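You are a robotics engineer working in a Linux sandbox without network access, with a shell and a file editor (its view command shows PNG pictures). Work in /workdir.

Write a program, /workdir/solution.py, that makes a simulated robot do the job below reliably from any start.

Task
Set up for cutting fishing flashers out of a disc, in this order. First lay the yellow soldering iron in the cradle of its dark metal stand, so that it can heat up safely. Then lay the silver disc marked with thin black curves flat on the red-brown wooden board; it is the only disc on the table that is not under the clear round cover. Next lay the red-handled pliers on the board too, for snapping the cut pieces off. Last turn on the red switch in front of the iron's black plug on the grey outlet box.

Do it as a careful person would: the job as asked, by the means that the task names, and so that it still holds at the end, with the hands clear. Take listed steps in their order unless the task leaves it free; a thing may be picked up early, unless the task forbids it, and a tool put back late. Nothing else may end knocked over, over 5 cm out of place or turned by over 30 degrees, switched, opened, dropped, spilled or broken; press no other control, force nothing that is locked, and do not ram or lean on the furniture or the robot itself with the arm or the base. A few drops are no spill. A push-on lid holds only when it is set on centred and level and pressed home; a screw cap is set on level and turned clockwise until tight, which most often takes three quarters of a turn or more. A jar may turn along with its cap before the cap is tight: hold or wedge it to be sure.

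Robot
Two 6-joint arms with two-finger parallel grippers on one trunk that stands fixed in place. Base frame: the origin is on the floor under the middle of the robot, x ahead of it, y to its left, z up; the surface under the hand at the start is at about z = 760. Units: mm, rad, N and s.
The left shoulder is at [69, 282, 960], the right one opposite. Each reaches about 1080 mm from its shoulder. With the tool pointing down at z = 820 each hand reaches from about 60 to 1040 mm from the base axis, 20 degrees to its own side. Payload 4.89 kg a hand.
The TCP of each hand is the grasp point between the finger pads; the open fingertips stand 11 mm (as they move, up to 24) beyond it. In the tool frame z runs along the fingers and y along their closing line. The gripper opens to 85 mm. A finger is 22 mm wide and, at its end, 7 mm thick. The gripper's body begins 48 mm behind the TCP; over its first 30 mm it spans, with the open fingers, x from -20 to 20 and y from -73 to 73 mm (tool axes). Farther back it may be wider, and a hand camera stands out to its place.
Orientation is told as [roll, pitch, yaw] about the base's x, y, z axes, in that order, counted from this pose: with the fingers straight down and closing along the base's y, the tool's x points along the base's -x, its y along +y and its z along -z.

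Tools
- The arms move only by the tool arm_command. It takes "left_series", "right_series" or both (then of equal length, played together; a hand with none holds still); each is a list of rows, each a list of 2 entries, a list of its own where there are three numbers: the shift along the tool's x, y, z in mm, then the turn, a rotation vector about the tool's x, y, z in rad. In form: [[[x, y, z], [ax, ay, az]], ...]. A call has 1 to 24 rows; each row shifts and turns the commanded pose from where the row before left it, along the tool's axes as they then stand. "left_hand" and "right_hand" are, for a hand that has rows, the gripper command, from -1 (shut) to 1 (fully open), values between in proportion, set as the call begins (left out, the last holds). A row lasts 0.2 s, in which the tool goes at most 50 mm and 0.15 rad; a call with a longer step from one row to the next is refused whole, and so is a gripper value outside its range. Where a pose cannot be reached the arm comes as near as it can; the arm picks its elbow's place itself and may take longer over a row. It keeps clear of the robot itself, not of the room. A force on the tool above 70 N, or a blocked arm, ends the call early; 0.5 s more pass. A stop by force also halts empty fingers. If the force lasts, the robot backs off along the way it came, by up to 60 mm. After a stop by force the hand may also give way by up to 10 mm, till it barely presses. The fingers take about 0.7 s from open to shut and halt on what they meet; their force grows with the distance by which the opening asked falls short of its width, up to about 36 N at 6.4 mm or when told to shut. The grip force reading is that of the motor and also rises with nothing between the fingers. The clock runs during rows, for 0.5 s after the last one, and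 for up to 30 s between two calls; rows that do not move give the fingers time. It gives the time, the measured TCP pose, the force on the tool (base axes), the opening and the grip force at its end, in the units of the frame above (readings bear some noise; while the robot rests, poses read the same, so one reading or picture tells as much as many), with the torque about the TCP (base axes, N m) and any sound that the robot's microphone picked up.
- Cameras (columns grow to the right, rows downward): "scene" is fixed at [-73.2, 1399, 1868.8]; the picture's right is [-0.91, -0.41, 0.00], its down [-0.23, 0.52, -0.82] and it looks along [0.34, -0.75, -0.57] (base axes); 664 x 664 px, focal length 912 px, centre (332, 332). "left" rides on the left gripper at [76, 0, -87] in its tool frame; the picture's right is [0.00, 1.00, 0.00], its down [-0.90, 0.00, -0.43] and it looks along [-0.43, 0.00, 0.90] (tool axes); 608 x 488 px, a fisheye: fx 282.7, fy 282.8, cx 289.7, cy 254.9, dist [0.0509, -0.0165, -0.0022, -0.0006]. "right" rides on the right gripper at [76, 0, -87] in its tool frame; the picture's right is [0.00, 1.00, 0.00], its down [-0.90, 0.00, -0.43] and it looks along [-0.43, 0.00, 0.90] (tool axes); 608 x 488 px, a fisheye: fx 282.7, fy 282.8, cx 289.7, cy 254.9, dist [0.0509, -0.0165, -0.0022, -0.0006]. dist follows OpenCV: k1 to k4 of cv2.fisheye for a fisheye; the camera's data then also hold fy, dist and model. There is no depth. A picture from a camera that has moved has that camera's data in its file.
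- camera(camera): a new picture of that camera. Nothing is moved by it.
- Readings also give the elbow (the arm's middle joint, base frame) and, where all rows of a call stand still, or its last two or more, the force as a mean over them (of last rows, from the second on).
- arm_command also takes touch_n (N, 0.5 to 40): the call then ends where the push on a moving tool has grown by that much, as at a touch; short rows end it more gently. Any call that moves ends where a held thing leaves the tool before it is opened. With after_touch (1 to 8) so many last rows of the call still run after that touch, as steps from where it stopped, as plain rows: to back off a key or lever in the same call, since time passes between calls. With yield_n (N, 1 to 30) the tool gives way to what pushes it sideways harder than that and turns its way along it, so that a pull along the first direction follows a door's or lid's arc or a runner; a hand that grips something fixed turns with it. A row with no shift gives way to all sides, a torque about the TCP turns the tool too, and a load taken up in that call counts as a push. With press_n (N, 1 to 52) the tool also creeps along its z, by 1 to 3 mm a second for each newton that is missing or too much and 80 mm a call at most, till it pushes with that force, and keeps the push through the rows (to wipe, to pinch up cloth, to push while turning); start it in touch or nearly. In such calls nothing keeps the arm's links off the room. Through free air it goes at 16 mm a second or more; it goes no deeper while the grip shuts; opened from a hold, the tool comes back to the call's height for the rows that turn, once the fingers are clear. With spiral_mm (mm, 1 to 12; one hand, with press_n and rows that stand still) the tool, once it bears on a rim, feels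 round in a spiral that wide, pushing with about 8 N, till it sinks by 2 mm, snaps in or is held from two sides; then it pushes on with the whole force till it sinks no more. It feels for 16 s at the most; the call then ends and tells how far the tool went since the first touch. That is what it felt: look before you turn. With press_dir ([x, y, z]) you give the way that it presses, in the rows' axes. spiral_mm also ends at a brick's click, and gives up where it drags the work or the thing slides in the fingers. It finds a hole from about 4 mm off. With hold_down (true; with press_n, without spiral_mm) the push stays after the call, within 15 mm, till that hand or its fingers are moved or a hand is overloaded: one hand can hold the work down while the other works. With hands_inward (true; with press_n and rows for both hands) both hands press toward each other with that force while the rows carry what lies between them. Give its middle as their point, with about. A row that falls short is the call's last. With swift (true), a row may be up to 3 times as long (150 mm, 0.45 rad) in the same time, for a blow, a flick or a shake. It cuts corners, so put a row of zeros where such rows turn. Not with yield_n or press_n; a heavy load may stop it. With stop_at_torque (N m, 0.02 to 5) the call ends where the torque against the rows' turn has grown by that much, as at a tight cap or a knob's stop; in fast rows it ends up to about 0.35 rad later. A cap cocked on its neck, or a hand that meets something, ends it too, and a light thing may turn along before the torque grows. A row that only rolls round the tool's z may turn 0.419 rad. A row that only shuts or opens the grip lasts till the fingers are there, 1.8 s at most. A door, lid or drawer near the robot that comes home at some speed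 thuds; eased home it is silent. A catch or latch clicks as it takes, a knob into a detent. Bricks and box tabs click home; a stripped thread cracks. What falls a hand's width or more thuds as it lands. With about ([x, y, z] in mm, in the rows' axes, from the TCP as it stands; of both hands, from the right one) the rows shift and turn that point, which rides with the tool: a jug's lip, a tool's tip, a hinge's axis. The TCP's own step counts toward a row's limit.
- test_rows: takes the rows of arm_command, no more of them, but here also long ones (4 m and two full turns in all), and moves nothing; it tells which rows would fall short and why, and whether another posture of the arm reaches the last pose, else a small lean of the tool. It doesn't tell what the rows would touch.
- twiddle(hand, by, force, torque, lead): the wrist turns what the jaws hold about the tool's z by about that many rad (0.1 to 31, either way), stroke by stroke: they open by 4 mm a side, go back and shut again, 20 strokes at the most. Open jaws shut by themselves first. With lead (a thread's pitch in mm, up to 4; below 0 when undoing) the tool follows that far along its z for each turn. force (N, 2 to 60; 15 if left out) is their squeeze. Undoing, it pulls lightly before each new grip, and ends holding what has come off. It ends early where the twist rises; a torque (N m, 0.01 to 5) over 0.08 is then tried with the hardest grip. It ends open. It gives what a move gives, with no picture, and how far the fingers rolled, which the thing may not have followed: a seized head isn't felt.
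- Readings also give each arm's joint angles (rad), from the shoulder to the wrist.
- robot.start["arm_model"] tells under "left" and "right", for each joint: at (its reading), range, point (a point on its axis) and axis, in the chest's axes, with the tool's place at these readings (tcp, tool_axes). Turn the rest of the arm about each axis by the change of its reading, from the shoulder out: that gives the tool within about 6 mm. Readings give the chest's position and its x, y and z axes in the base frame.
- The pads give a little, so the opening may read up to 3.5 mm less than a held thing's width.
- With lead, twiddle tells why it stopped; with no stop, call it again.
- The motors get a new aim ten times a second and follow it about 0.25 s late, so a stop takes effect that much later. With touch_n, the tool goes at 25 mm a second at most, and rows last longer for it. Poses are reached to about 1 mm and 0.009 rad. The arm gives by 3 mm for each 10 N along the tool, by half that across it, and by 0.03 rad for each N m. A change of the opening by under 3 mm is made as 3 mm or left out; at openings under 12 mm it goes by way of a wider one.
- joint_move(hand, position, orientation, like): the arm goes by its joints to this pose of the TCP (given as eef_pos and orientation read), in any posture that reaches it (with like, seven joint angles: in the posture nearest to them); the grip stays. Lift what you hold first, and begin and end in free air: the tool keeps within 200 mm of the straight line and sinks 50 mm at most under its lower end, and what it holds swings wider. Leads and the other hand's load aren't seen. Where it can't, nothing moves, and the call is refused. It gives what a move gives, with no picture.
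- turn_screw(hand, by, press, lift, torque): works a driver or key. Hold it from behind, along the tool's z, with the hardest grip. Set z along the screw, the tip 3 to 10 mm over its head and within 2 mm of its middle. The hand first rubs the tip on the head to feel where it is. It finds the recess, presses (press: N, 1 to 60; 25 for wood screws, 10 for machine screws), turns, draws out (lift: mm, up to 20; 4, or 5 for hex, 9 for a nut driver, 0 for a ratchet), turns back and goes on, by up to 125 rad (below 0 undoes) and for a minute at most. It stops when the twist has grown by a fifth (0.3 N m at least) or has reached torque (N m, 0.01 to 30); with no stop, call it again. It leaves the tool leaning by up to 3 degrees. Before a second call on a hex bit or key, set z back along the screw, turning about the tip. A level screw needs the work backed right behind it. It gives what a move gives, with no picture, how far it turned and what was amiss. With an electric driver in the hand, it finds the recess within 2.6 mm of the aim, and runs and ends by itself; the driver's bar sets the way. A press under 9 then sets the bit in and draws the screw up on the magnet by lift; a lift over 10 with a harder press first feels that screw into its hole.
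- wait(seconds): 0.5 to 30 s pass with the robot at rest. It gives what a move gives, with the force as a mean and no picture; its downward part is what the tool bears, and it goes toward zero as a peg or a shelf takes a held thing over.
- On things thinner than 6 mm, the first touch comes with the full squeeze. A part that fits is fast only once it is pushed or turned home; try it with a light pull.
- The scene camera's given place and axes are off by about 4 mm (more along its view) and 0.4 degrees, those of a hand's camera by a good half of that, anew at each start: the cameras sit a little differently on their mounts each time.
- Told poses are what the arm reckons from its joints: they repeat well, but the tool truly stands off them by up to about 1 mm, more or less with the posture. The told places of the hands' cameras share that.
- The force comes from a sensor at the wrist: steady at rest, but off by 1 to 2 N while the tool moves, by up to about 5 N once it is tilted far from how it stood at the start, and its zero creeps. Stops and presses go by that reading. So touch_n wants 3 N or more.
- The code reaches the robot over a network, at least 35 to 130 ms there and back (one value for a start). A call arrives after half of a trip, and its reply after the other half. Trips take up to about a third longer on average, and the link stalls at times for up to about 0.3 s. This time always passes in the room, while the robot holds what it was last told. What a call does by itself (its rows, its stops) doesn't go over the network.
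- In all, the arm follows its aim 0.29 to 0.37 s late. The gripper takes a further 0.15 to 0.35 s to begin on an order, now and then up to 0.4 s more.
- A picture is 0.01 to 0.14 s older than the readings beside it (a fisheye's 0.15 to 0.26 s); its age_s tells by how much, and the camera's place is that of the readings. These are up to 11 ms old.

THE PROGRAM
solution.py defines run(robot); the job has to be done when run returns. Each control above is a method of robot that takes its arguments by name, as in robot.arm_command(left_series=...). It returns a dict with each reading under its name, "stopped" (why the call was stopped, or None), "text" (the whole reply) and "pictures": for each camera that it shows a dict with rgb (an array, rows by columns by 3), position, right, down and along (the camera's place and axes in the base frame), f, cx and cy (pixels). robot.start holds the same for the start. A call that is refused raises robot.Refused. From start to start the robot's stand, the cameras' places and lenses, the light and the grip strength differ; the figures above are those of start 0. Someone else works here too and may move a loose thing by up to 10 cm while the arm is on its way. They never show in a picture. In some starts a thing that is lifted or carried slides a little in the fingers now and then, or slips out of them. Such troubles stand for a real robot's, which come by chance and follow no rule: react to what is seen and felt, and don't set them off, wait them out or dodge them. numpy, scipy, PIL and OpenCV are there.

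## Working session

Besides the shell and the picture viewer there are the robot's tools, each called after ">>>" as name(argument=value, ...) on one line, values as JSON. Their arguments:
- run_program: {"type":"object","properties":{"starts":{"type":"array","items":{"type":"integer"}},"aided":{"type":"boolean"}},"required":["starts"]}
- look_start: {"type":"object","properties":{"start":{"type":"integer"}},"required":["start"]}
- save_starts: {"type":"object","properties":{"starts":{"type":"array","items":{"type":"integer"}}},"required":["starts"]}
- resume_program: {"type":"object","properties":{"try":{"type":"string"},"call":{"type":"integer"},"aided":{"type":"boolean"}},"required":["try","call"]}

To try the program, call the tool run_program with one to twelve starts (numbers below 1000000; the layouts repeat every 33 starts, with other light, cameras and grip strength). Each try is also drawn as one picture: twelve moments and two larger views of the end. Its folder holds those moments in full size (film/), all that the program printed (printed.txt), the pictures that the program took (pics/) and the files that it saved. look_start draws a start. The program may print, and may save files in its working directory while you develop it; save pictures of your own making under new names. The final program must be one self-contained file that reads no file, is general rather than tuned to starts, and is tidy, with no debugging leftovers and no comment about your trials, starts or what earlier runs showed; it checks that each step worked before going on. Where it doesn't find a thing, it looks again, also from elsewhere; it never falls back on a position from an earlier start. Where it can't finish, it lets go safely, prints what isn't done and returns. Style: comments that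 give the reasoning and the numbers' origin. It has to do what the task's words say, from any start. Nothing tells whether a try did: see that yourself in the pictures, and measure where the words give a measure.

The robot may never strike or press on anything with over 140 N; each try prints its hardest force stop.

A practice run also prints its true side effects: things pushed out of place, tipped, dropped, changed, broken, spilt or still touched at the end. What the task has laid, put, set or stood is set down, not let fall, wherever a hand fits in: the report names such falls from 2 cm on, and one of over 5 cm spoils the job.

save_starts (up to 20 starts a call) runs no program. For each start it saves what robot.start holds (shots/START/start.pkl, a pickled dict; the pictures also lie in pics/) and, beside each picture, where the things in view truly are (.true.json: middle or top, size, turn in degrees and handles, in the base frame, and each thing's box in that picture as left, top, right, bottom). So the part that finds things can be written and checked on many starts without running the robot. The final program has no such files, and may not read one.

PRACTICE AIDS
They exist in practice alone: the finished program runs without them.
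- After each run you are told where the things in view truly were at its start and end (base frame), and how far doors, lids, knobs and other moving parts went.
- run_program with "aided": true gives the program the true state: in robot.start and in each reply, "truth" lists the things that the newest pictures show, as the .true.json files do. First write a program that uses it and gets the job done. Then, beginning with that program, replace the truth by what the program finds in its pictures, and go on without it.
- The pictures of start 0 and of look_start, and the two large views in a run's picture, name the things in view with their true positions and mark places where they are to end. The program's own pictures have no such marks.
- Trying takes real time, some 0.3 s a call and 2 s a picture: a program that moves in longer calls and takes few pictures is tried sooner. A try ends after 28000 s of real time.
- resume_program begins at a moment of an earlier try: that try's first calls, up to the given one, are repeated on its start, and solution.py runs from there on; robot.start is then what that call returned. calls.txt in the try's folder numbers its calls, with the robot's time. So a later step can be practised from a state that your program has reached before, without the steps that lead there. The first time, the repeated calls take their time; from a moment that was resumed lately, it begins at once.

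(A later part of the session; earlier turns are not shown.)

>>> run_program(starts=[1,2,3,4,5,6,7,8,9,10,11,12], aided=true)

```text
start 1: the program crashed; ended at 2 s after 2 calls; force stops 0; side effects: none; picture: runs/006_start1/film.png
truly, at the start (base frame, mm): soldering iron middle [662.0, 103.0, 782.0], turned -90.0 degrees; iron stand cradle top [450.0, -10.0, 784.0], turned -90.0 degrees; marked disc middle [360.0, 270.0, 847.0], turned -90.0 degrees; teak board middle [650.0, 335.0, 766.0], turned -90.0 degrees; pliers middle [573.0, -393.0, 768.0], turned -72.0 degrees; first outlet switch middle [701.0, -247.0, 802.0], turned to -14.0 degrees (shut -14.0, open 14.0); brass wool middle [555.0, -215.0, 785.0], turned -70.0 degrees; tip cleaner pot middle [555.0, -215.0, 779.0], turned -70.0 degrees; bead jar lid middle [360.0, 270.0, 839.0], turned -90.0 degrees; second outlet switch middle [701.0, -350.0, 802.0], turned to -14.0 degrees (shut -14.0, open 14.0); soldering iron plug middle [775.0, -247.0, 827.0], turned -90.0 degrees; fume fan plug middle [775.0, -350.0, 827.0], turned -90.0 degrees; bead jar middle [360.0, 270.0, 801.0], turned -90.0 degrees; third outlet switch middle [701.0, -453.0, 802.0], turned to -14.0 degrees (shut -14.0, open 14.0); iron stand middle [450.0, 0.0, 787.0], turned -90.0 degrees; dusty carbon filter middle [869.0, 310.0, 854.0], turned -90.0 degrees
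truly, at the end (base frame, mm): soldering iron middle [662.0, 103.0, 782.0], turned -90.0 degrees; iron stand cradle top [450.0, -10.0, 784.0], turned -90.0 degrees; marked disc middle [360.0, 270.0, 847.0], turned -90.0 degrees; teak board middle [650.0, 335.0, 766.0], turned -90.0 degrees; pliers middle [573.0, -393.0, 768.0], turned -72.0 degrees; first outlet switch middle [701.0, -247.0, 802.0], turned to -14.0 degrees (shut -14.0, open 14.0); brass wool middle [555.0, -215.0, 785.0], turned -70.0 degrees; tip cleaner pot middle [555.0, -215.0, 779.0], turned -70.0 degrees; second outlet switch middle [701.0, -350.0, 802.0], turned to -14.0 degrees (shut -14.0, open 14.0); soldering iron plug middle [775.0, -247.0, 827.0], turned -90.0 degrees; fume fan plug middle [775.0, -350.0, 827.0], turned -90.0 degrees; fume fan switch middle [910.0, 270.0, 916.0], turned to -14.0 degrees (shut -14.0, open 14.0); third outlet switch middle [701.0, -453.0, 802.0], turned to -14.0 degrees (shut -14.0, open 14.0); dusty carbon filter middle [869.0, 310.0, 854.0], turned -90.0 degrees; fume fan middle [898.0, 310.0, 835.0], turned -90.0 degrees; iron stand middle [450.0, 0.0, 787.0], turned -90.0 degrees
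truly, parts that move: first outlet switch turns from -14 (shut) to 14 (open) degrees: -14 at the start, -14 to -14 on the way, -14 at the end; second outlet switch turns from -14 (shut) to 14 (open) degrees: -14 at the start, -14 to -14 on the way, -14 at the end; third outlet switch turns from -14 (shut) to 14 (open) degrees: -14 at the start, -14 to -14 on the way, -14 at the end; fume fan switch turns from -14 (shut) to 14 (open) degrees: -14 at the start, -14 to -14 on the way, -14 at the end
Traceback (most recent call last):
  File "solution.py", line 58, in run
    view(L,[620,260,760],440,0,0.2); tr(L,'teak board','svL')
                                     ~~^^^^^^^^^^^^^^^^^^^^^^
  File "solution.py", line 51, in tr
    if t and 'yaw' in t: print(' ',key,rep['clock'],np.array(t['centre'])-off,t['yaw'],t['tilt'],'inhand',np.round(A.R.T@(t['centre']-A.p)),A.w)
                                       ~~~^^^^^^^^^
KeyError: 'clock'

start 2: the program crashed; ended at 2 s after 2 calls; force stops 0; side effects: none; picture: runs/006_start2/film.png
truly, at the start (base frame, mm): soldering iron middle [762.0, 3.0, 782.0], turned -90.0 degrees; iron stand cradle top [550.0, -110.0, 784.0], turned -90.0 degrees; marked disc middle [460.0, 170.0, 847.0], turned -90.0 degrees; teak board middle [750.0, 235.0, 766.0], turned -90.0 degrees; pliers middle [673.0, -493.0, 768.0], turned -72.0 degrees; first outlet switch middle [801.0, -347.0, 802.0], turned to -14.0 degrees (shut -14.0, open 14.0); bead jar lid middle [460.0, 170.0, 839.0], turned -90.0 degrees; bead jar middle [460.0, 170.0, 801.0], turned -90.0 degrees; brass wool middle [655.0, -315.0, 785.0], turned -70.0 degrees; second outlet switch middle [801.0, -450.0, 802.0], turned to -14.0 degrees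 (shut -14.0, open 14.0); tip cleaner pot middle [655.0, -315.0, 779.0], turned -70.0 degrees; soldering iron plug middle [875.0, -347.0, 827.0], turned -90.0 degrees; fume fan plug middle [875.0, -450.0, 827.0], turned -90.0 degrees; third outlet switch middle [801.0, -553.0, 802.0], turned to -14.0 degrees (shut -14.0, open 14.0); iron stand middle [550.0, -100.0, 787.0], turned -90.0 degrees; soldering iron cord middle [943.0, -212.0, 784.0]
truly, at the end (base frame, mm): soldering iron middle [762.0, 3.0, 782.0], turned -90.0 degrees; iron stand cradle top [550.0, -110.0, 784.0], turned -90.0 degrees; marked disc middle [460.0, 170.0, 847.0], turned -90.0 degrees; teak board middle [750.0, 235.0, 766.0], turned -90.0 degrees; pliers middle [673.0, -493.0, 768.0], turned -72.0 degrees; first outlet switch middle [801.0, -347.0, 802.0], turned to -14.0 degrees (shut -14.0, open 14.0); brass wool middle [655.0, -315.0, 785.0], turned -70.0 degrees; second outlet switch middle [801.0, -450.0, 802.0], turned to -14.0 degrees (shut -14.0, open 14.0); tip cleaner pot middle [655.0, -315.0, 779.0], turned -70.0 degrees; soldering iron plug middle [875.0, -347.0, 827.0], turned -90.0 degrees; fume fan plug middle [875.0, -450.0, 827.0], turned -90.0 degrees; third outlet switch middle [801.0, -553.0, 802.0], turned to -14.0 degrees (shut -14.0, open 14.0); bead jar lid middle [460.0, 170.0, 839.0], turned -90.0 degrees; bead jar middle [460.0, 170.0, 801.0], turned -90.0 degrees; dusty carbon filter middle [969.0, 210.0, 854.0], turned -90.0 degrees; fume fan switch middle [1010.0, 170.0, 916.0], turned to -14.0 degrees (shut -14.0, open 14.0)
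truly, parts that move: first outlet switch turns from -14 (shut) to 14 (open) degrees: -14 at the start, -14 to -14 on the way, -14 at the end; second outlet switch turns from -14 (shut) to 14 (open) degrees: -14 at the start, -14 to -14 on the way, -14 at the end; third outlet switch turns from -14 (shut) to 14 (open) degrees: -14 at the start, -14 to -14 on the way, -14 at the end; fume fan switch turns from -14 (shut) to 14 (open) degrees: -14 at the start, -14 to -14 on the way, -14 at the end
Traceback (most recent call last):
  File "solution.py", line 58, in run
    view(L,[620,260,760],440,0,0.2); tr(L,'teak board','svL')
                                     ~~^^^^^^^^^^^^^^^^^^^^^^
  File "solution.py", line 51, in tr
    if t and 'yaw' in t: print(' ',key,rep['clock'],np.array(t['centre'])-off,t['yaw'],t['tilt'],'inhand',np.round(A.R.T@(t['centre']-A.p)),A.w)
                                       ~~~^^^^^^^^^
KeyError: 'clock'

start 3: the program crashed; ended at 1 s after 2 calls; force stops 0; side effects: none; picture: runs/006_start3/film.png
truly, at the start (base frame, mm): soldering iron middle [812.0, 53.0, 782.0], turned -90.0 degrees; iron stand cradle top [600.0, -60.0, 784.0], turned -90.0 degrees; marked disc middle [510.0, 220.0, 847.0], turned -90.0 degrees; teak board middle [800.0, 285.0, 766.0], turned -90.0 degrees; pliers middle [723.0, -443.0, 768.0], turned -72.0 degrees; first outlet switch middle [851.0, -297.0, 802.0], turned to -14.0 degrees (shut -14.0, open 14.0); bead jar lid middle [510.0, 220.0, 839.0], turned -90.0 degrees; bead jar middle [510.0, 220.0, 801.0], turned -90.0 degrees; brass wool middle [705.0, -265.0, 785.0], turned -70.0 degrees; tip cleaner pot middle [705.0, -265.0, 779.0], turned -70.0 degrees; second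 outlet switch middle [851.0, -400.0, 802.0], turned to -14.0 degrees (shut -14.0, open 14.0); soldering iron plug middle [925.0, -297.0, 827.0], turned -90.0 degrees; fume fan plug middle [925.0, -400.0, 827.0], turned -90.0 degrees; third outlet switch middle [851.0, -503.0, 802.0], turned to -14.0 degrees (shut -14.0, open 14.0); iron stand middle [600.0, -50.0, 787.0], turned -90.0 degrees
truly, at the end (base frame, mm): soldering iron middle [812.0, 53.0, 782.0], turned -90.0 degrees; iron stand cradle top [600.0, -60.0, 784.0], turned -90.0 degrees; marked disc middle [510.0, 220.0, 847.0], turned -90.0 degrees; teak board middle [800.0, 285.0, 766.0], turned -90.0 degrees; pliers middle [723.0, -443.0, 768.0], turned -72.0 degrees; first outlet switch middle [851.0, -297.0, 802.0], turned to -14.0 degrees (shut -14.0, open 14.0); brass wool middle [705.0, -265.0, 785.0], turned -70.0 degrees; tip cleaner pot middle [705.0, -265.0, 779.0], turned -70.0 degrees; bead jar lid middle [510.0, 220.0, 839.0], turned -90.0 degrees; second outlet switch middle [851.0, -400.0, 802.0], turned to -14.0 degrees (shut -14.0, open 14.0); soldering iron plug middle [925.0, -297.0, 827.0], turned -90.0 degrees; fume fan plug middle [925.0, -400.0, 827.0], turned -90.0 degrees; bead jar middle [510.0, 220.0, 801.0], turned -90.0 degrees; third outlet switch middle [851.0, -503.0, 802.0], turned to -14.0 degrees (shut -14.0, open 14.0); dusty carbon filter middle [1019.0, 260.0, 854.0], turned -90.0 degrees; fume fan switch middle [1060.0, 220.0, 916.0], turned to -14.0 degrees (shut -14.0, open 14.0)
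truly, parts that move: first outlet switch turns from -14 (shut) to 14 (open) degrees: -14 at the start, -14 to -14 on the way, -14 at the end; second outlet switch turns from -14 (shut) to 14 (open) degrees: -14 at the start, -14 to -14 on the way, -14 at the end; third outlet switch turns from -14 (shut) to 14 (open) degrees: -14 at the start, -14 to -14 on the way, -14 at the end; fume fan switch turns from -14 (shut) to 14 (open) degrees: -14 at the start, -14 to -14 on the way, -14 at the end
Traceback (most recent call last):
  File "solution.py", line 58, in run
    view(L,[620,260,760],440,0,0.2); tr(L,'teak board','svL')
                                     ~~^^^^^^^^^^^^^^^^^^^^^^
  File "solution.py", line 51, in tr
    if t and 'yaw' in t: print(' ',key,rep['clock'],np.array(t['centre'])-off,t['yaw'],t['tilt'],'inhand',np.round(A.R.T@(t['centre']-A.p)),A.w)
                                       ~~~^^^^^^^^^
KeyError: 'clock'

start 4: the program crashed; ended at 1 s after 2 calls; force stops 0; side effects: none; picture: runs/006_start4/film.png
truly, at the start (base frame, mm): soldering iron middle [762.0, 53.0, 782.0], turned -90.0 degrees; iron stand cradle top [550.0, -60.0, 784.0], turned -90.0 degrees; marked disc middle [460.0, 220.0, 847.0], turned -90.0 degrees; teak board middle [750.0, 285.0, 766.0], turned -90.0 degrees; pliers middle [673.0, -443.0, 768.0], turned -72.0 degrees; first outlet switch middle [801.0, -297.0, 802.0], turned to -14.0 degrees (shut -14.0, open 14.0); brass wool middle [655.0, -265.0, 785.0], turned -70.0 degrees; tip cleaner pot middle [655.0, -265.0, 779.0], turned -70.0 degrees; bead jar lid middle [460.0, 220.0, 839.0], turned -90.0 degrees; second outlet switch middle [801.0, -400.0, 802.0], turned to -14.0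 degrees (shut -14.0, open 14.0); bead jar middle [460.0, 220.0, 801.0], turned -90.0 degrees; soldering iron plug middle [875.0, -297.0, 827.0], turned -90.0 degrees; fume fan plug middle [875.0, -400.0, 827.0], turned -90.0 degrees; third outlet switch middle [801.0, -503.0, 802.0], turned to -14.0 degrees (shut -14.0, open 14.0); iron stand middle [550.0, -50.0, 787.0], turned -90.0 degrees; dusty carbon filter middle [969.0, 260.0, 854.0], turned -90.0 degrees
truly, at the end (base frame, mm): soldering iron middle [762.0, 53.0, 782.0], turned -90.0 degrees; iron stand cradle top [550.0, -60.0, 784.0], turned -90.0 degrees; marked disc middle [460.0, 220.0, 847.0], turned -90.0 degrees; teak board middle [750.0, 285.0, 766.0], turned -90.0 degrees; pliers middle [673.0, -443.0, 768.0], turned -72.0 degrees; first outlet switch middle [801.0, -297.0, 802.0], turned to -14.0 degrees (shut -14.0, open 14.0); brass wool middle [655.0, -265.0, 785.0], turned -70.0 degrees; tip cleaner pot middle [655.0, -265.0, 779.0], turned -70.0 degrees; second outlet switch middle [801.0, -400.0, 802.0], turned to -14.0 degrees (shut -14.0, open 14.0); soldering iron plug middle [875.0, -297.0, 827.0], turned -90.0 degrees; fume fan plug middle [875.0, -400.0, 827.0], turned -90.0 degrees; third outlet switch middle [801.0, -503.0, 802.0], turned to -14.0 degrees (shut -14.0, open 14.0); bead jar lid middle [460.0, 220.0, 839.0], turned -90.0 degrees; bead jar middle [460.0, 220.0, 801.0], turned -90.0 degrees; fume fan switch middle [1010.0, 220.0, 916.0], turned to -14.0 degrees (shut -14.0, open 14.0); iron stand middle [550.0, -50.0, 787.0], turned -90.0 degrees
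truly, parts that move: first outlet switch turns from -14 (shut) to 14 (open) degrees: -14 at the start, -14 to -14 on the way, -14 at the end; second outlet switch turns from -14 (shut) to 14 (open) degrees: -14 at the start, -14 to -14 on the way, -14 at the end; third outlet switch turns from -14 (shut) to 14 (open) degrees: -14 at the start, -14 to -14 on the way, -14 at the end; fume fan switch turns from -14 (shut) to 14 (open) degrees: -14 at the start, -14 to -14 on the way, -14 at the end
Traceback (most recent call last):
  File "solution.py", line 58, in run
    view(L,[620,260,760],440,0,0.2); tr(L,'teak board','svL')
                                     ~~^^^^^^^^^^^^^^^^^^^^^^
  File "solution.py", line 51, in tr
    if t and 'yaw' in t: print(' ',key,rep['clock'],np.array(t['centre'])-off,t['yaw'],t['tilt'],'inhand',np.round(A.R.T@(t['centre']-A.p)),A.w)
                                       ~~~^^^^^^^^^
KeyError: 'clock'

start 5: the program crashed; ended at 2 s after 2 calls; force stops 0; side effects: none; picture: runs/006_start5/film.png
truly, at the start (base frame, mm): soldering iron middle [712.0, 203.0, 782.0], turned -90.0 degrees; iron stand cradle top [500.0, 90.0, 784.0], turned -90.0 degrees; marked disc middle [410.0, 370.0, 847.0], turned -90.0 degrees; teak board middle [700.0, 435.0, 766.0], turned -90.0 degrees; pliers middle [623.0, -293.0, 768.0], turned -72.0 degrees; first outlet switch middle [751.0, -147.0, 802.0], turned to -14.0 degrees (shut -14.0, open 14.0); brass wool middle [605.0, -115.0, 785.0], turned -70.0 degrees; tip cleaner pot middle [605.0, -115.0, 779.0], turned -70.0 degrees; soldering iron plug middle [825.0, -147.0, 827.0], turned -90.0 degrees; bead jar lid middle [410.0, 370.0, 839.0], turned -90.0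 degrees; second outlet switch middle [751.0, -250.0, 802.0], turned to -14.0 degrees (shut -14.0, open 14.0); fume fan plug middle [825.0, -250.0, 827.0], turned -90.0 degrees; iron stand middle [500.0, 100.0, 787.0], turned -90.0 degrees; bead jar middle [410.0, 370.0, 801.0], turned -90.0 degrees; soldering iron cord middle [893.0, -12.0, 784.0]; third outlet switch middle [751.0, -353.0, 802.0], turned to -14.0 degrees (shut -14.0, open 14.0)
truly, at the end (base frame, mm): soldering iron middle [712.0, 203.0, 782.0], turned -90.0 degrees; iron stand cradle top [500.0, 90.0, 784.0], turned -90.0 degrees; marked disc middle [410.0, 370.0, 847.0], turned -90.0 degrees; teak board middle [700.0, 435.0, 766.0], turned -90.0 degrees; pliers middle [623.0, -293.0, 768.0], turned -72.0 degrees; first outlet switch middle [751.0, -147.0, 802.0], turned to -14.0 degrees (shut -14.0, open 14.0); brass wool middle [605.0, -115.0, 785.0], turned -70.0 degrees; tip cleaner pot middle [605.0, -115.0, 779.0], turned -70.0 degrees; soldering iron plug middle [825.0, -147.0, 827.0], turned -90.0 degrees; second outlet switch middle [751.0, -250.0, 802.0], turned to -14.0 degrees (shut -14.0, open 14.0); fume fan plug middle [825.0, -250.0, 827.0], turned -90.0 degrees; iron stand middle [500.0, 100.0, 787.0], turned -90.0 degrees; soldering iron cord middle [893.0, -12.0, 784.0]; fume fan switch middle [960.0, 370.0, 916.0], turned to -14.0 degrees (shut -14.0, open 14.0); third outlet switch middle [751.0, -353.0, 802.0], turned to -14.0 degrees (shut -14.0, open 14.0); dusty carbon filter middle [919.0, 410.0, 854.0], turned -90.0 degrees
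truly, parts that move: first outlet switch turns from -14 (shut) to 14 (open) degrees: -14 at the start, -14 to -14 on the way, -14 at the end; second outlet switch turns from -14 (shut) to 14 (open) degrees: -14 at the start, -14 to -14 on the way, -14 at the end; third outlet switch turns from -14 (shut) to 14 (open) degrees: -14 at the start, -14 to -14 on the way, -14 at the end; fume fan switch turns from -14 (shut) to 14 (open) degrees: -14 at the start, -14 to -14 on the way, -14 at the end
Traceback (most recent call last):
  File "solution.py", line 58, in run
    view(L,[620,260,760],440,0,0.2); tr(L,'teak board','svL')
                                     ~~^^^^^^^^^^^^^^^^^^^^^^
  File "solution.py", line 51, in tr
    if t and 'yaw' in t: print(' ',key,rep['clock'],np.array(t['centre'])-off,t['yaw'],t['tilt'],'inhand',np.round(A.R.T@(t['centre']-A.p)),A.w)
                                       ~~~^^^^^^^^^
KeyError: 'clock'

start 6: the program crashed; ended at 1 s after 2 calls; force stops 0; side effects: none; picture: runs/006_start6/film.png
truly, at the start (base frame, mm): soldering iron middle [712.0, 53.0, 782.0], turned -90.0 degrees; iron stand cradle top [500.0, -60.0, 784.0], turned -90.0 degrees; marked disc middle [410.0, 220.0, 847.0], turned -90.0 degrees; teak board middle [700.0, 285.0, 766.0], turned -90.0 degrees; pliers middle [623.0, -443.0, 768.0], turned -72.0 degrees; first outlet switch middle [751.0, -297.0, 802.0], turned to -14.0 degrees (shut -14.0, open 14.0); brass wool middle [605.0, -265.0, 785.0], turned -70.0 degrees; tip cleaner pot middle [605.0, -265.0, 779.0], turned -70.0 degrees; bead jar lid middle [410.0, 220.0, 839.0], turned -90.0 degrees; soldering iron plug middle [825.0, -297.0, 827.0], turned -90.0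 degrees; bead jar middle [410.0, 220.0, 801.0], turned -90.0 degrees; second outlet switch middle [751.0, -400.0, 802.0], turned to -14.0 degrees (shut -14.0, open 14.0); iron stand middle [500.0, -50.0, 787.0], turned -90.0 degrees; fume fan plug middle [825.0, -400.0, 827.0], turned -90.0 degrees; third outlet switch middle [751.0, -503.0, 802.0], turned to -14.0 degrees (shut -14.0, open 14.0); soldering iron cord middle [893.0, -162.0, 784.0]
truly, at the end (base frame, mm): soldering iron middle [712.0, 53.0, 782.0], turned -90.0 degrees; iron stand cradle top [500.0, -60.0, 784.0], turned -90.0 degrees; marked disc middle [410.0, 220.0, 847.0], turned -90.0 degrees; teak board middle [700.0, 285.0, 766.0], turned -90.0 degrees; pliers middle [623.0, -443.0, 768.0], turned -72.0 degrees; first outlet switch middle [751.0, -297.0, 802.0], turned to -14.0 degrees (shut -14.0, open 14.0); brass wool middle [605.0, -265.0, 785.0], turned -70.0 degrees; tip cleaner pot middle [605.0, -265.0, 779.0], turned -70.0 degrees; soldering iron plug middle [825.0, -297.0, 827.0], turned -90.0 degrees; second outlet switch middle [751.0, -400.0, 802.0], turned to -14.0 degrees (shut -14.0, open 14.0); fume fan switch middle [960.0, 220.0, 916.0], turned to -14.0 degrees (shut -14.0, open 14.0); dusty carbon filter middle [919.0, 260.0, 854.0], turned -90.0 degrees; iron stand middle [500.0, -50.0, 787.0], turned -90.0 degrees; fume fan plug middle [825.0, -400.0, 827.0], turned -90.0 degrees; bead jar lid middle [410.0, 220.0, 839.0], turned -90.0 degrees; fume fan middle [948.0, 260.0, 835.0], turned -90.0 degrees
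truly, parts that move: first outlet switch turns from -14 (shut) to 14 (open) degrees: -14 at the start, -14 to -14 on the way, -14 at the end; second outlet switch turns from -14 (shut) to 14 (open) degrees: -14 at the start, -14 to -14 on the way, -14 at the end; third outlet switch turns from -14 (shut) to 14 (open) degrees: -14 at the start, -14 to -14 on the way, -14 at the end; fume fan switch turns from -14 (shut) to 14 (open) degrees: -14 at the start, -14 to -14 on the way, -14 at the end
Traceback (most recent call last):
  File "solution.py", line 58, in run
    view(L,[620,260,760],440,0,0.2); tr(L,'teak board','svL')
                                     ~~^^^^^^^^^^^^^^^^^^^^^^
  File "solution.py", line 51, in tr
    if t and 'yaw' in t: print(' ',key,rep['clock'],np.array(t['centre'])-off,t['yaw'],t['tilt'],'inhand',np.round(A.R.T@(t['centre']-A.p)),A.w)
                                       ~~~^^^^^^^^^
KeyError: 'clock'

start 7: the program crashed; ended at 2 s after 2 calls; force stops 0; side effects: none; picture: runs/006_start7/film.png
truly, at the start (base frame, mm): soldering iron middle [762.0, 153.0, 782.0], turned -90.0 degrees; iron stand cradle top [550.0, 40.0, 784.0], turned -90.0 degrees; marked disc middle [460.0, 320.0, 847.0], turned -90.0 degrees; teak board middle [750.0, 385.0, 766.0], turned -90.0 degrees; pliers middle [673.0, -343.0, 768.0], turned -72.0 degrees; first outlet switch middle [801.0, -197.0, 802.0], turned to -14.0 degrees (shut -14.0, open 14.0); bead jar lid middle [460.0, 320.0, 839.0], turned -90.0 degrees; brass wool middle [655.0, -165.0, 785.0], turned -70.0 degrees; tip cleaner pot middle [655.0, -165.0, 779.0], turned -70.0 degrees; bead jar middle [460.0, 320.0, 801.0], turned -90.0 degrees; dusty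 carbon filter middle [969.0, 360.0, 854.0], turned -90.0 degrees; iron stand middle [550.0, 50.0, 787.0], turned -90.0 degrees; fume fan middle [998.0, 360.0, 835.0], turned -90.0 degrees; second outlet switch middle [801.0, -300.0, 802.0], turned to -14.0 degrees (shut -14.0, open 14.0); soldering iron plug middle [875.0, -197.0, 827.0], turned -90.0 degrees; fume fan plug middle [875.0, -300.0, 827.0], turned -90.0 degrees
truly, at the end (base frame, mm): soldering iron middle [762.0, 153.0, 782.0], turned -90.0 degrees; iron stand cradle top [550.0, 40.0, 784.0], turned -90.0 degrees; marked disc middle [460.0, 320.0, 847.0], turned -90.0 degrees; teak board middle [750.0, 385.0, 766.0], turned -90.0 degrees; pliers middle [673.0, -343.0, 768.0], turned -72.0 degrees; first outlet switch middle [801.0, -197.0, 802.0], turned to -14.0 degrees (shut -14.0, open 14.0); brass wool middle [655.0, -165.0, 785.0], turned -70.0 degrees; tip cleaner pot middle [655.0, -165.0, 779.0], turned -70.0 degrees; bead jar lid middle [460.0, 320.0, 839.0], turned -90.0 degrees; iron stand middle [550.0, 50.0, 787.0], turned -90.0 degrees; bead jar middle [460.0, 320.0, 801.0], turned -90.0 degrees; fume fan switch middle [1010.0, 320.0, 916.0], turned to -14.0 degrees (shut -14.0, open 14.0); dusty carbon filter middle [969.0, 360.0, 854.0], turned -90.0 degrees; second outlet switch middle [801.0, -300.0, 802.0], turned to -14.0 degrees (shut -14.0, open 14.0); soldering iron plug middle [875.0, -197.0, 827.0], turned -90.0 degrees; fume fan middle [998.0, 360.0, 835.0], turned -90.0 degrees
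truly, parts that move: first outlet switch turns from -14 (shut) to 14 (open) degrees: -14 at the start, -14 to -14 on the way, -14 at the end; second outlet switch turns from -14 (shut) to 14 (open) degrees: -14 at the start, -14 to -14 on the way, -14 at the end; fume fan switch turns from -14 (shut) to 14 (open) degrees: -14 at the start, -14 to -14 on the way, -14 at the end
Traceback (most recent call last):
  File "solution.py", line 58, in run
    view(L,[620,260,760],440,0,0.2); tr(L,'teak board','svL')
                                     ~~^^^^^^^^^^^^^^^^^^^^^^
  File "solution.py", line 51, in tr
    if t and 'yaw' in t: print(' ',key,rep['clock'],np.array(t['centre'])-off,t['yaw'],t['tilt'],'inhand',np.round(A.R.T@(t['centre']-A.p)),A.w)
                                       ~~~^^^^^^^^^
KeyError: 'clock'

start 8: the program crashed; ended at 1 s after 2 calls; force stops 0; side effects: none; picture: runs/006_start8/film.png
truly, at the start (base frame, mm): soldering iron middle [712.0, 153.0, 782.0], turned -90.0 degrees; iron stand cradle top [500.0, 40.0, 784.0], turned -90.0 degrees; marked disc middle [410.0, 320.0, 847.0], turned -90.0 degrees; teak board middle [700.0, 385.0, 766.0], turned -90.0 degrees; pliers middle [623.0, -343.0, 768.0], turned -72.0 degrees; first outlet switch middle [751.0, -197.0, 802.0], turned to -14.0 degrees (shut -14.0, open 14.0); brass wool middle [605.0, -165.0, 785.0], turned -70.0 degrees; tip cleaner pot middle [605.0, -165.0, 779.0], turned -70.0 degrees; dusty carbon filter middle [919.0, 360.0, 854.0], turned -90.0 degrees; fume fan switch middle [960.0, 320.0, 916.0], turned to -14.0 degrees (shut -14.0, open 14.0); soldering iron plug middle [825.0, -197.0, 827.0], turned -90.0 degrees; second outlet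 switch middle [751.0, -300.0, 802.0], turned to -14.0 degrees (shut -14.0, open 14.0); bead jar lid middle [410.0, 320.0, 839.0], turned -90.0 degrees; fume fan middle [948.0, 360.0, 835.0], turned -90.0 degrees; fume fan plug middle [825.0, -300.0, 827.0], turned -90.0 degrees; iron stand middle [500.0, 50.0, 787.0], turned -90.0 degrees
truly, at the end (base frame, mm): soldering iron middle [712.0, 153.0, 782.0], turned -90.0 degrees; iron stand cradle top [500.0, 40.0, 784.0], turned -90.0 degrees; marked disc middle [410.0, 320.0, 847.0], turned -90.0 degrees; teak board middle [700.0, 385.0, 766.0], turned -90.0 degrees; pliers middle [623.0, -343.0, 768.0], turned -72.0 degrees; first outlet switch middle [751.0, -197.0, 802.0], turned to -14.0 degrees (shut -14.0, open 14.0); brass wool middle [605.0, -165.0, 785.0], turned -70.0 degrees; tip cleaner pot middle [605.0, -165.0, 779.0], turned -70.0 degrees; soldering iron plug middle [825.0, -197.0, 827.0], turned -90.0 degrees; second outlet switch middle [751.0, -300.0, 802.0], turned to -14.0 degrees (shut -14.0, open 14.0); fume fan plug middle [825.0, -300.0, 827.0], turned -90.0 degrees; iron stand middle [500.0, 50.0, 787.0], turned -90.0 degrees; fume fan switch middle [960.0, 320.0, 916.0], turned to -14.0 degrees (shut -14.0, open 14.0); third outlet switch middle [751.0, -403.0, 802.0], turned to -14.0 degrees (shut -14.0, open 14.0); dusty carbon filter middle [919.0, 360.0, 854.0], turned -90.0 degrees; bead jar lid middle [410.0, 320.0, 839.0], turned -90.0 degrees
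truly, parts that move: first outlet switch turns from -14 (shut) to 14 (open) degrees: -14 at the start, -14 to -14 on the way, -14 at the end; fume fan switch turns from -14 (shut) to 14 (open) degrees: -14 at the start, -14 to -14 on the way, -14 at the end; second outlet switch turns from -14 (shut) to 14 (open) degrees: -14 at the start, -14 to -14 on the way, -14 at the end; third outlet switch turns from -14 (shut) to 14 (open) degrees: -14 at the start, -14 to -14 on the way, -14 at the end
Traceback (most recent call last):
  File "solution.py", line 58, in run
    view(L,[620,260,760],440,0,0.2); tr(L,'teak board','svL')
                                     ~~^^^^^^^^^^^^^^^^^^^^^^
  File "solution.py", line 51, in tr
    if t and 'yaw' in t: print(' ',key,rep['clock'],np.array(t['centre'])-off,t['yaw'],t['tilt'],'inhand',np.round(A.R.T@(t['centre']-A.p)),A.w)
                                       ~~~^^^^^^^^^
KeyError: 'clock'

start 9: the program crashed; ended at 1 s after 2 calls; force stops 0; side effects: none; picture: runs/006_start9/film.png
truly, at the start (base frame, mm): soldering iron middle [762.0, 103.0, 782.0], turned -90.0 degrees; iron stand cradle top [550.0, -10.0, 784.0], turned -90.0 degrees; marked disc middle [460.0, 270.0, 847.0], turned -90.0 degrees; teak board middle [750.0, 335.0, 766.0], turned -90.0 degrees; pliers middle [673.0, -393.0, 768.0], turned -72.0 degrees; first outlet switch middle [801.0, -247.0, 802.0], turned to -14.0 degrees (shut -14.0, open 14.0); bead jar lid middle [460.0, 270.0, 839.0], turned -90.0 degrees; brass wool middle [655.0, -215.0, 785.0], turned -70.0 degrees; dusty carbon filter middle [969.0, 310.0, 854.0], turned -90.0 degrees; bead jar middle [460.0, 270.0, 801.0], turned -90.0 degrees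; fume fan switch middle [1010.0, 270.0, 916.0], turned to -14.0 degrees (shut -14.0, open 14.0); tip cleaner pot middle [655.0, -215.0, 779.0], turned -70.0 degrees; fume fan middle [998.0, 310.0, 835.0], turned -90.0 degrees; iron stand middle [550.0, 0.0, 787.0], turned -90.0 degrees; second outlet switch middle [801.0, -350.0, 802.0], turned to -14.0 degrees (shut -14.0, open 14.0); spindle cover middle [815.0, 635.0, 788.0], turned -90.0 degrees
truly, at the end (base frame, mm): soldering iron middle [762.0, 103.0, 782.0], turned -90.0 degrees; iron stand cradle top [550.0, -10.0, 784.0], turned -90.0 degrees; marked disc middle [460.0, 270.0, 847.0], turned -90.0 degrees; teak board middle [750.0, 335.0, 766.0], turned -90.0 degrees; pliers middle [673.0, -393.0, 768.0], turned -72.0 degrees; first outlet switch middle [801.0, -247.0, 802.0], turned to -14.0 degrees (shut -14.0, open 14.0); bead jar lid middle [460.0, 270.0, 839.0], turned -90.0 degrees; brass wool middle [655.0, -215.0, 785.0], turned -70.0 degrees; tip cleaner pot middle [655.0, -215.0, 779.0], turned -70.0 degrees; bead jar middle [460.0, 270.0, 801.0], turned -90.0 degrees; fume fan switch middle [1010.0, 270.0, 916.0], turned to -14.0 degrees (shut -14.0, open 14.0); iron stand middle [550.0, 0.0, 787.0], turned -90.0 degrees; dusty carbon filter middle [969.0, 310.0, 854.0], turned -90.0 degrees; fume fan middle [998.0, 310.0, 835.0], turned -90.0 degrees; second outlet switch middle [801.0, -350.0, 802.0], turned to -14.0 degrees (shut -14.0, open 14.0); soldering iron plug middle [875.0, -247.0, 827.0], turned -90.0 degrees
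truly, parts that move: first outlet switch turns from -14 (shut) to 14 (open) degrees: -14 at the start, -14 to -14 on the way, -14 at the end; fume fan switch turns from -14 (shut) to 14 (open) degrees: -14 at the start, -14 to -14 on the way, -14 at the end; second outlet switch turns from -14 (shut) to 14 (open) degrees: -14 at the start, -14 to -14 on the way, -14 at the end
Traceback (most recent call last):
  File "solution.py", line 58, in run
    view(L,[620,260,760],440,0,0.2); tr(L,'teak board','svL')
                                     ~~^^^^^^^^^^^^^^^^^^^^^^
  File "solution.py", line 51, in tr
    if t and 'yaw' in t: print(' ',key,rep['clock'],np.array(t['centre'])-off,t['yaw'],t['tilt'],'inhand',np.round(A.R.T@(t['centre']-A.p)),A.w)
                                       ~~~^^^^^^^^^
KeyError: 'clock'

start 10: the program crashed; ended at 2 s after 2 calls; force stops 0; side effects: none; picture: runs/006_start10/film.png
truly, at the start (base frame, mm): soldering iron middle [712.0, 103.0, 782.0], turned -90.0 degrees; iron stand cradle top [500.0, -10.0, 784.0], turned -90.0 degrees; marked disc middle [410.0, 270.0, 847.0], turned -90.0 degrees; teak board middle [700.0, 335.0, 766.0], turned -90.0 degrees; pliers middle [623.0, -393.0, 768.0], turned -72.0 degrees; first outlet switch middle [751.0, -247.0, 802.0], turned to -14.0 degrees (shut -14.0, open 14.0); brass wool middle [605.0, -215.0, 785.0], turned -70.0 degrees; dusty carbon filter middle [919.0, 310.0, 854.0], turned -90.0 degrees; fume fan switch middle [960.0, 270.0, 916.0], turned to -14.0 degrees (shut -14.0, open 14.0); tip cleaner pot middle [605.0, -215.0, 779.0], turned -70.0 degrees; fume fan middle [948.0, 310.0, 835.0], turned -90.0 degrees; soldering iron plug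 middle [825.0, -247.0, 827.0], turned -90.0 degrees; spindle cover middle [765.0, 635.0, 788.0], turned -90.0 degrees; second outlet switch middle [751.0, -350.0, 802.0], turned to -14.0 degrees (shut -14.0, open 14.0); bead jar lid middle [410.0, 270.0, 839.0], turned -90.0 degrees; spare disc middle [765.0, 635.0, 771.0], turned -16.0 degrees
truly, at the end (base frame, mm): soldering iron middle [712.0, 103.0, 782.0], turned -90.0 degrees; iron stand cradle top [500.0, -10.0, 784.0], turned -90.0 degrees; marked disc middle [410.0, 270.0, 847.0], turned -90.0 degrees; teak board middle [700.0, 335.0, 766.0], turned -90.0 degrees; pliers middle [623.0, -393.0, 768.0], turned -72.0 degrees; first outlet switch middle [751.0, -247.0, 802.0], turned to -14.0 degrees (shut -14.0, open 14.0); brass wool middle [605.0, -215.0, 785.0], turned -70.0 degrees; tip cleaner pot middle [605.0, -215.0, 779.0], turned -70.0 degrees; fume fan switch middle [960.0, 270.0, 916.0], turned to -14.0 degrees (shut -14.0, open 14.0); soldering iron plug middle [825.0, -247.0, 827.0], turned -90.0 degrees; dusty carbon filter middle [919.0, 310.0, 854.0], turned -90.0 degrees; second outlet switch middle [751.0, -350.0, 802.0], turned to -14.0 degrees (shut -14.0, open 14.0); bead jar lid middle [410.0, 270.0, 839.0], turned -90.0 degrees; fume fan plug middle [825.0, -350.0, 827.0], turned -90.0 degrees; fume fan middle [948.0, 310.0, 835.0], turned -90.0 degrees; iron stand middle [500.0, 0.0, 787.0], turned -90.0 degrees
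truly, parts that move: first outlet switch turns from -14 (shut) to 14 (open) degrees: -14 at the start, -14 to -14 on the way, -14 at the end; fume fan switch turns from -14 (shut) to 14 (open) degrees: -14 at the start, -14 to -14 on the way, -14 at the end; second outlet switch turns from -14 (shut) to 14 (open) degrees: -14 at the start, -14 to -14 on the way, -14 at the end
Traceback (most recent call last):
  File "solution.py", line 58, in run
    view(L,[620,260,760],440,0,0.2); tr(L,'teak board','svL')
                                     ~~^^^^^^^^^^^^^^^^^^^^^^
  File "solution.py", line 51, in tr
    if t and 'yaw' in t: print(' ',key,rep['clock'],np.array(t['centre'])-off,t['yaw'],t['tilt'],'inhand',np.round(A.R.T@(t['centre']-A.p)),A.w)
                                       ~~~^^^^^^^^^
KeyError: 'clock'

start 11: the program crashed; ended at 2 s after 2 calls; force stops 0; side effects: none; picture: runs/006_start11/film.png
truly, at the start (base frame, mm): soldering iron middle [662.0, 103.0, 782.0], turned -90.0 degrees; iron stand cradle top [450.0, -10.0, 784.0], turned -90.0 degrees; marked disc middle [360.0, 270.0, 847.0], turned -90.0 degrees; teak board middle [650.0, 335.0, 766.0], turned -90.0 degrees; pliers middle [573.0, -393.0, 768.0], turned -72.0 degrees; first outlet switch middle [701.0, -247.0, 802.0], turned to -14.0 degrees (shut -14.0, open 14.0); brass wool middle [555.0, -215.0, 785.0], turned -70.0 degrees; tip cleaner pot middle [555.0, -215.0, 779.0], turned -70.0 degrees; second outlet switch middle [701.0, -350.0, 802.0], turned to -14.0 degrees (shut -14.0, open 14.0); soldering iron plug middle [775.0, -247.0, 827.0], turned -90.0 degrees; fume fan plug middle [775.0, -350.0, 827.0], turned -90.0 degrees; third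 outlet switch middle [701.0, -453.0, 802.0], turned to -14.0 degrees (shut -14.0, open 14.0); bead jar lid middle [360.0, 270.0, 839.0], turned -90.0 degrees; bead jar middle [360.0, 270.0, 801.0], turned -90.0 degrees; iron stand middle [450.0, 0.0, 787.0], turned -90.0 degrees; soldering iron cord middle [843.0, -112.0, 784.0]
truly, at the end (base frame, mm): soldering iron middle [662.0, 103.0, 782.0], turned -90.0 degrees; iron stand cradle top [450.0, -10.0, 784.0], turned -90.0 degrees; marked disc middle [360.0, 270.0, 847.0], turned -90.0 degrees; teak board middle [650.0, 335.0, 766.0], turned -90.0 degrees; pliers middle [573.0, -393.0, 768.0], turned -72.0 degrees; first outlet switch middle [701.0, -247.0, 802.0], turned to -14.0 degrees (shut -14.0, open 14.0); brass wool middle [555.0, -215.0, 785.0], turned -70.0 degrees; tip cleaner pot middle [555.0, -215.0, 779.0], turned -70.0 degrees; second outlet switch middle [701.0, -350.0, 802.0], turned to -14.0 degrees (shut -14.0, open 14.0); soldering iron plug middle [775.0, -247.0, 827.0], turned -90.0 degrees; fume fan plug middle [775.0, -350.0, 827.0], turned -90.0 degrees; fume fan switch middle [910.0, 270.0, 916.0], turned to -14.0 degrees (shut -14.0, open 14.0); third outlet switch middle [701.0, -453.0, 802.0], turned to -14.0 degrees (shut -14.0, open 14.0); dusty carbon filter middle [869.0, 310.0, 854.0], turned -90.0 degrees; fume fan middle [898.0, 310.0, 835.0], turned -90.0 degrees; iron stand middle [450.0, 0.0, 787.0], turned -90.0 degrees
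truly, parts that move: first outlet switch turns from -14 (shut) to 14 (open) degrees: -14 at the start, -14 to -14 on the way, -14 at the end; second outlet switch turns from -14 (shut) to 14 (open) degrees: -14 at the start, -14 to -14 on the way, -14 at the end; third outlet switch turns from -14 (shut) to 14 (open) degrees: -14 at the start, -14 to -14 on the way, -14 at the end; fume fan switch turns from -14 (shut) to 14 (open) degrees: -14 at the start, -14 to -14 on the way, -14 at the end
Traceback (most recent call last):
  File "solution.py", line 58, in run
    view(L,[620,260,760],440,0,0.2); tr(L,'teak board','svL')
                                     ~~^^^^^^^^^^^^^^^^^^^^^^
  File "solution.py", line 51, in tr
    if t and 'yaw' in t: print(' ',key,rep['clock'],np.array(t['centre'])-off,t['yaw'],t['tilt'],'inhand',np.round(A.R.T@(t['centre']-A.p)),A.w)
                                       ~~~^^^^^^^^^
KeyError: 'clock'

start 12: the program crashed; ended at 1 s after 2 calls; force stops 0; side effects: none; picture: runs/006_start12/film.png
truly, at the start (base frame, mm): soldering iron middle [762.0, 3.0, 782.0], turned -90.0 degrees; iron stand cradle top [550.0, -110.0, 784.0], turned -90.0 degrees; marked disc middle [460.0, 170.0, 847.0], turned -90.0 degrees; teak board middle [750.0, 235.0, 766.0], turned -90.0 degrees; pliers middle [673.0, -493.0, 768.0], turned -72.0 degrees; first outlet switch middle [801.0, -347.0, 802.0], turned to -14.0 degrees (shut -14.0, open 14.0); brass wool middle [655.0, -315.0, 785.0], turned -70.0 degrees; tip cleaner pot middle [655.0, -315.0, 779.0], turned -70.0 degrees; bead jar lid middle [460.0, 170.0, 839.0], turned -90.0 degrees; bead jar middle [460.0, 170.0, 801.0], turned -90.0 degrees; iron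 stand middle [550.0, -100.0, 787.0], turned -90.0 degrees; second outlet switch middle [801.0, -450.0, 802.0], turned to -14.0 degrees (shut -14.0, open 14.0); soldering iron plug middle [875.0, -347.0, 827.0], turned -90.0 degrees; fume fan plug middle [875.0, -450.0, 827.0], turned -90.0 degrees; third outlet switch middle [801.0, -553.0, 802.0], turned to -14.0 degrees (shut -14.0, open 14.0); dusty carbon filter middle [969.0, 210.0, 854.0], turned -90.0 degrees
truly, at the end (base frame, mm): soldering iron middle [762.0, 3.0, 782.0], turned -90.0 degrees; iron stand cradle top [550.0, -110.0, 784.0], turned -90.0 degrees; marked disc middle [460.0, 170.0, 847.0], turned -90.0 degrees; teak board middle [750.0, 235.0, 766.0], turned -90.0 degrees; pliers middle [673.0, -493.0, 768.0], turned -72.0 degrees; first outlet switch middle [801.0, -347.0, 802.0], turned to -14.0 degrees (shut -14.0, open 14.0); brass wool middle [655.0, -315.0, 785.0], turned -70.0 degrees; tip cleaner pot middle [655.0, -315.0, 779.0], turned -70.0 degrees; iron stand middle [550.0, -100.0, 787.0], turned -90.0 degrees; bead jar lid middle [460.0, 170.0, 839.0], turned -90.0 degrees; second outlet switch middle [801.0, -450.0, 802.0], turned to -14.0 degrees (shut -14.0, open 14.0); soldering iron plug middle [875.0, -347.0, 827.0], turned -90.0 degrees; bead jar middle [460.0, 170.0, 801.0], turned -90.0 degrees; dusty carbon filter middle [969.0, 210.0, 854.0], turned -90.0 degrees; fume fan switch middle [1010.0, 170.0, 916.0], turned to -14.0 degrees (shut -14.0, open 14.0); fume fan plug middle [875.0, -450.0, 827.0], turned -90.0 degrees
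truly, parts that move: first outlet switch turns from -14 (shut) to 14 (open) degrees: -14 at the start, -14 to -14 on the way, -14 at the end; second outlet switch turns from -14 (shut) to 14 (open) degrees: -14 at the start, -14 to -14 on the way, -14 at the end; third outlet switch turns from -14 (shut) to 14 (open) degrees: -14 at the start, -14 to -14 on the way, -14 at the end; fume fan switch turns from -14 (shut) to 14 (open) degrees: -14 at the start, -14 to -14 on the way, -14 at the end
Traceback (most recent call last):
  File "solution.py", line 58, in run
    view(L,[620,260,760],440,0,0.2); tr(L,'teak board','svL')
                                     ~~^^^^^^^^^^^^^^^^^^^^^^
  File "solution.py", line 51, in tr
    if t and 'yaw' in t: print(' ',key,rep['clock'],np.array(t['centre'])-off,t['yaw'],t['tilt'],'inhand',np.round(A.R.T@(t['centre']-A.p)),A.w)
                                       ~~~^^^^^^^^^
KeyError: 'clock'
```

```bash
cd /workdir; sed -i "s/print(' ',key,rep\['clock'\]/print(' ',key,A.rep['clock']/" solution.py; grep -n "A.rep\['clock'\]" solution.py | cut -c1-120; rm -rf runs/006_*; cp solution.py dev/aided1.py
```

```text
51:        if t and 'yaw' in t: print(' ',key,A.rep['clock'],np.array(t['centre'])-off,t['yaw'],t['tilt'],'inhand',np.ro
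```

>>> run_program(starts=[1], aided=true)

```text
start 1: the program ran to its end; ended at 85 s after 65 calls; force stops 0; side effects: none; picture: runs/007_start1/film.png
truly, at the start (base frame, mm): soldering iron middle [662.0, 103.0, 782.0], turned -90.0 degrees; iron stand cradle top [450.0, -10.0, 784.0], turned -90.0 degrees; marked disc middle [360.0, 270.0, 847.0], turned -90.0 degrees; teak board middle [650.0, 335.0, 766.0], turned -90.0 degrees; pliers middle [573.0, -393.0, 768.0], turned -72.0 degrees; first outlet switch middle [701.0, -247.0, 802.0], turned to -14.0 degrees (shut -14.0, open 14.0); brass wool middle [555.0, -215.0, 785.0], turned -70.0 degrees; tip cleaner pot middle [555.0, -215.0, 779.0], turned -70.0 degrees; bead jar lid middle [360.0, 270.0, 839.0], turned -90.0 degrees; second outlet switch middle [701.0, -350.0, 802.0], turned to -14.0 degrees (shut -14.0, open 14.0); soldering iron plug middle [775.0, -247.0, 827.0], turned -90.0 degrees; fume fan plug middle [775.0, -350.0, 827.0], turned -90.0 degrees; bead jar middle [360.0, 270.0, 801.0], turned -90.0 degrees; third outlet switch middle [701.0, -453.0, 802.0], turned to -14.0 degrees (shut -14.0, open 14.0); iron stand middle [450.0, 0.0, 787.0], turned -90.0 degrees; dusty carbon filter middle [869.0, 310.0, 854.0], turned -90.0 degrees
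truly, at the end (base frame, mm): soldering iron middle [450.0, -12.0, 801.0], turned -90.0 degrees; iron stand cradle top [450.0, -10.0, 784.0], turned -90.0 degrees; marked disc middle [607.0, 400.0, 773.0], turned -90.0 degrees; teak board middle [650.0, 335.0, 766.0], turned -90.0 degrees; pliers middle [596.0, 220.0, 780.0], turned -72.0 degrees; first outlet switch middle [701.0, -247.0, 802.0], turned to -14.0 degrees (shut -14.0, open 14.0); soldering iron plug middle [775.0, -247.0, 827.0], turned -90.0 degrees; fume fan plug middle [775.0, -350.0, 827.0], turned -90.0 degrees; soldering iron cord middle [732.0, -161.0, 793.0]; second outlet switch middle [701.0, -350.0, 802.0], turned to -14.0 degrees (shut -14.0, open 14.0); brass wool middle [556.0, -215.0, 785.0], turned -71.0 degrees; third outlet switch middle [701.0, -453.0, 802.0], turned to -14.0 degrees (shut -14.0, open 14.0); tip cleaner pot middle [555.0, -215.0, 779.0], turned -70.0 degrees; fume fan cord middle [945.0, -153.0, 789.0]; bead jar lid middle [360.0, 270.0, 839.0], turned -90.0 degrees; bead jar middle [360.0, 270.0, 801.0], turned -90.0 degrees
truly, parts that move: first outlet switch turns from -14 (shut) to 14 (open) degrees: -14 at the start, -14 to -14 on the way, -14 at the end; second outlet switch turns from -14 (shut) to 14 (open) degrees: -14 at the start, -14 to -14 on the way, -14 at the end; third outlet switch turns from -14 (shut) to 14 (open) degrees: -14 at the start, -14 to -14 on the way, -14 at the end; fume fan switch turns from -14 (shut) to 14 (open) degrees: -14 at the start, -14 to -14 on the way, -14 at the end
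  svL 1.6 [700. 335. 766.] -90.0 0 inhand [-40.  75. 332.] 85.2
  svR 3.2 [ 623. -393.  768.] -72.0 1 inhand [  75. -112.  354.] 85.2
  stand 5.8 [500.   0. 787.] -90.0 0 inhand [  7.   1. 135.] 85.2
  iron0 7.5 [712. 103. 782.] -90.0 7 inhand [ -6.  -0. 136.] 85.2
  iron0b 10.7 [712. 103. 782.] -90.0 7 inhand [ 8.  0. 76.] 55.2
  iron2 16.0 [712. 103. 841.] -90.0 7 inhand [8. 0. 7.] 26.4
  iron3 18.8 [501. -13. 845.] -90.0 7 inhand [8. 0. 7.] 26.4
  iron5 25.3 [500. -12. 801.] -90.0 4 inhand [  9.   0. 141.] 51.1
  disc0 28.5 [410. 270. 847.] -90.0 0 inhand [ 11.  -0. 124.] 85.2
  disc1 34.7 [410. 270. 847.] -90.0 0 inhand [  0.  33. 120.] 33.6
  disc4 40.2 [410. 270. 870.] -90.0 0 inhand [-0.  0. 62.] 1.2
  disc5 43.9 [655. 395. 834.] -85.0 36 inhand [-1.  0. 62.] 1.2
  disc6 45.3 [654. 395. 811.] -85.0 36 inhand [ 1. -0. 62.] 1.2
  disc11 55.9 [657. 400. 773.] -90.0 0 inhand [-57.  19. 218.] 85.2
  pl0 59.7 [ 623. -393.  768.] -72.0 1 inhand [  3.   0. 154.] 85.2
  pl1 63.3 [ 623. -393.  768.] -72.0 1 inhand [12.  7. 83.] 77.2
  pl2 68.2 [ 623. -393.  768.] -72.0 1 inhand [12.  7. 13.] 52.8
  pl3 70.0 [ 623. -393.  857.] -72.0 1 inhand [12.  7. 14.] 52.8
  pl4 75.0 [645. 220. 856.] -72.0 1 inhand [12.  7. 14.] 52.8
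  pl5 81.5 [646. 220. 780.] -72.0 1 inhand [ 12.   5. 153.] 85.2
```

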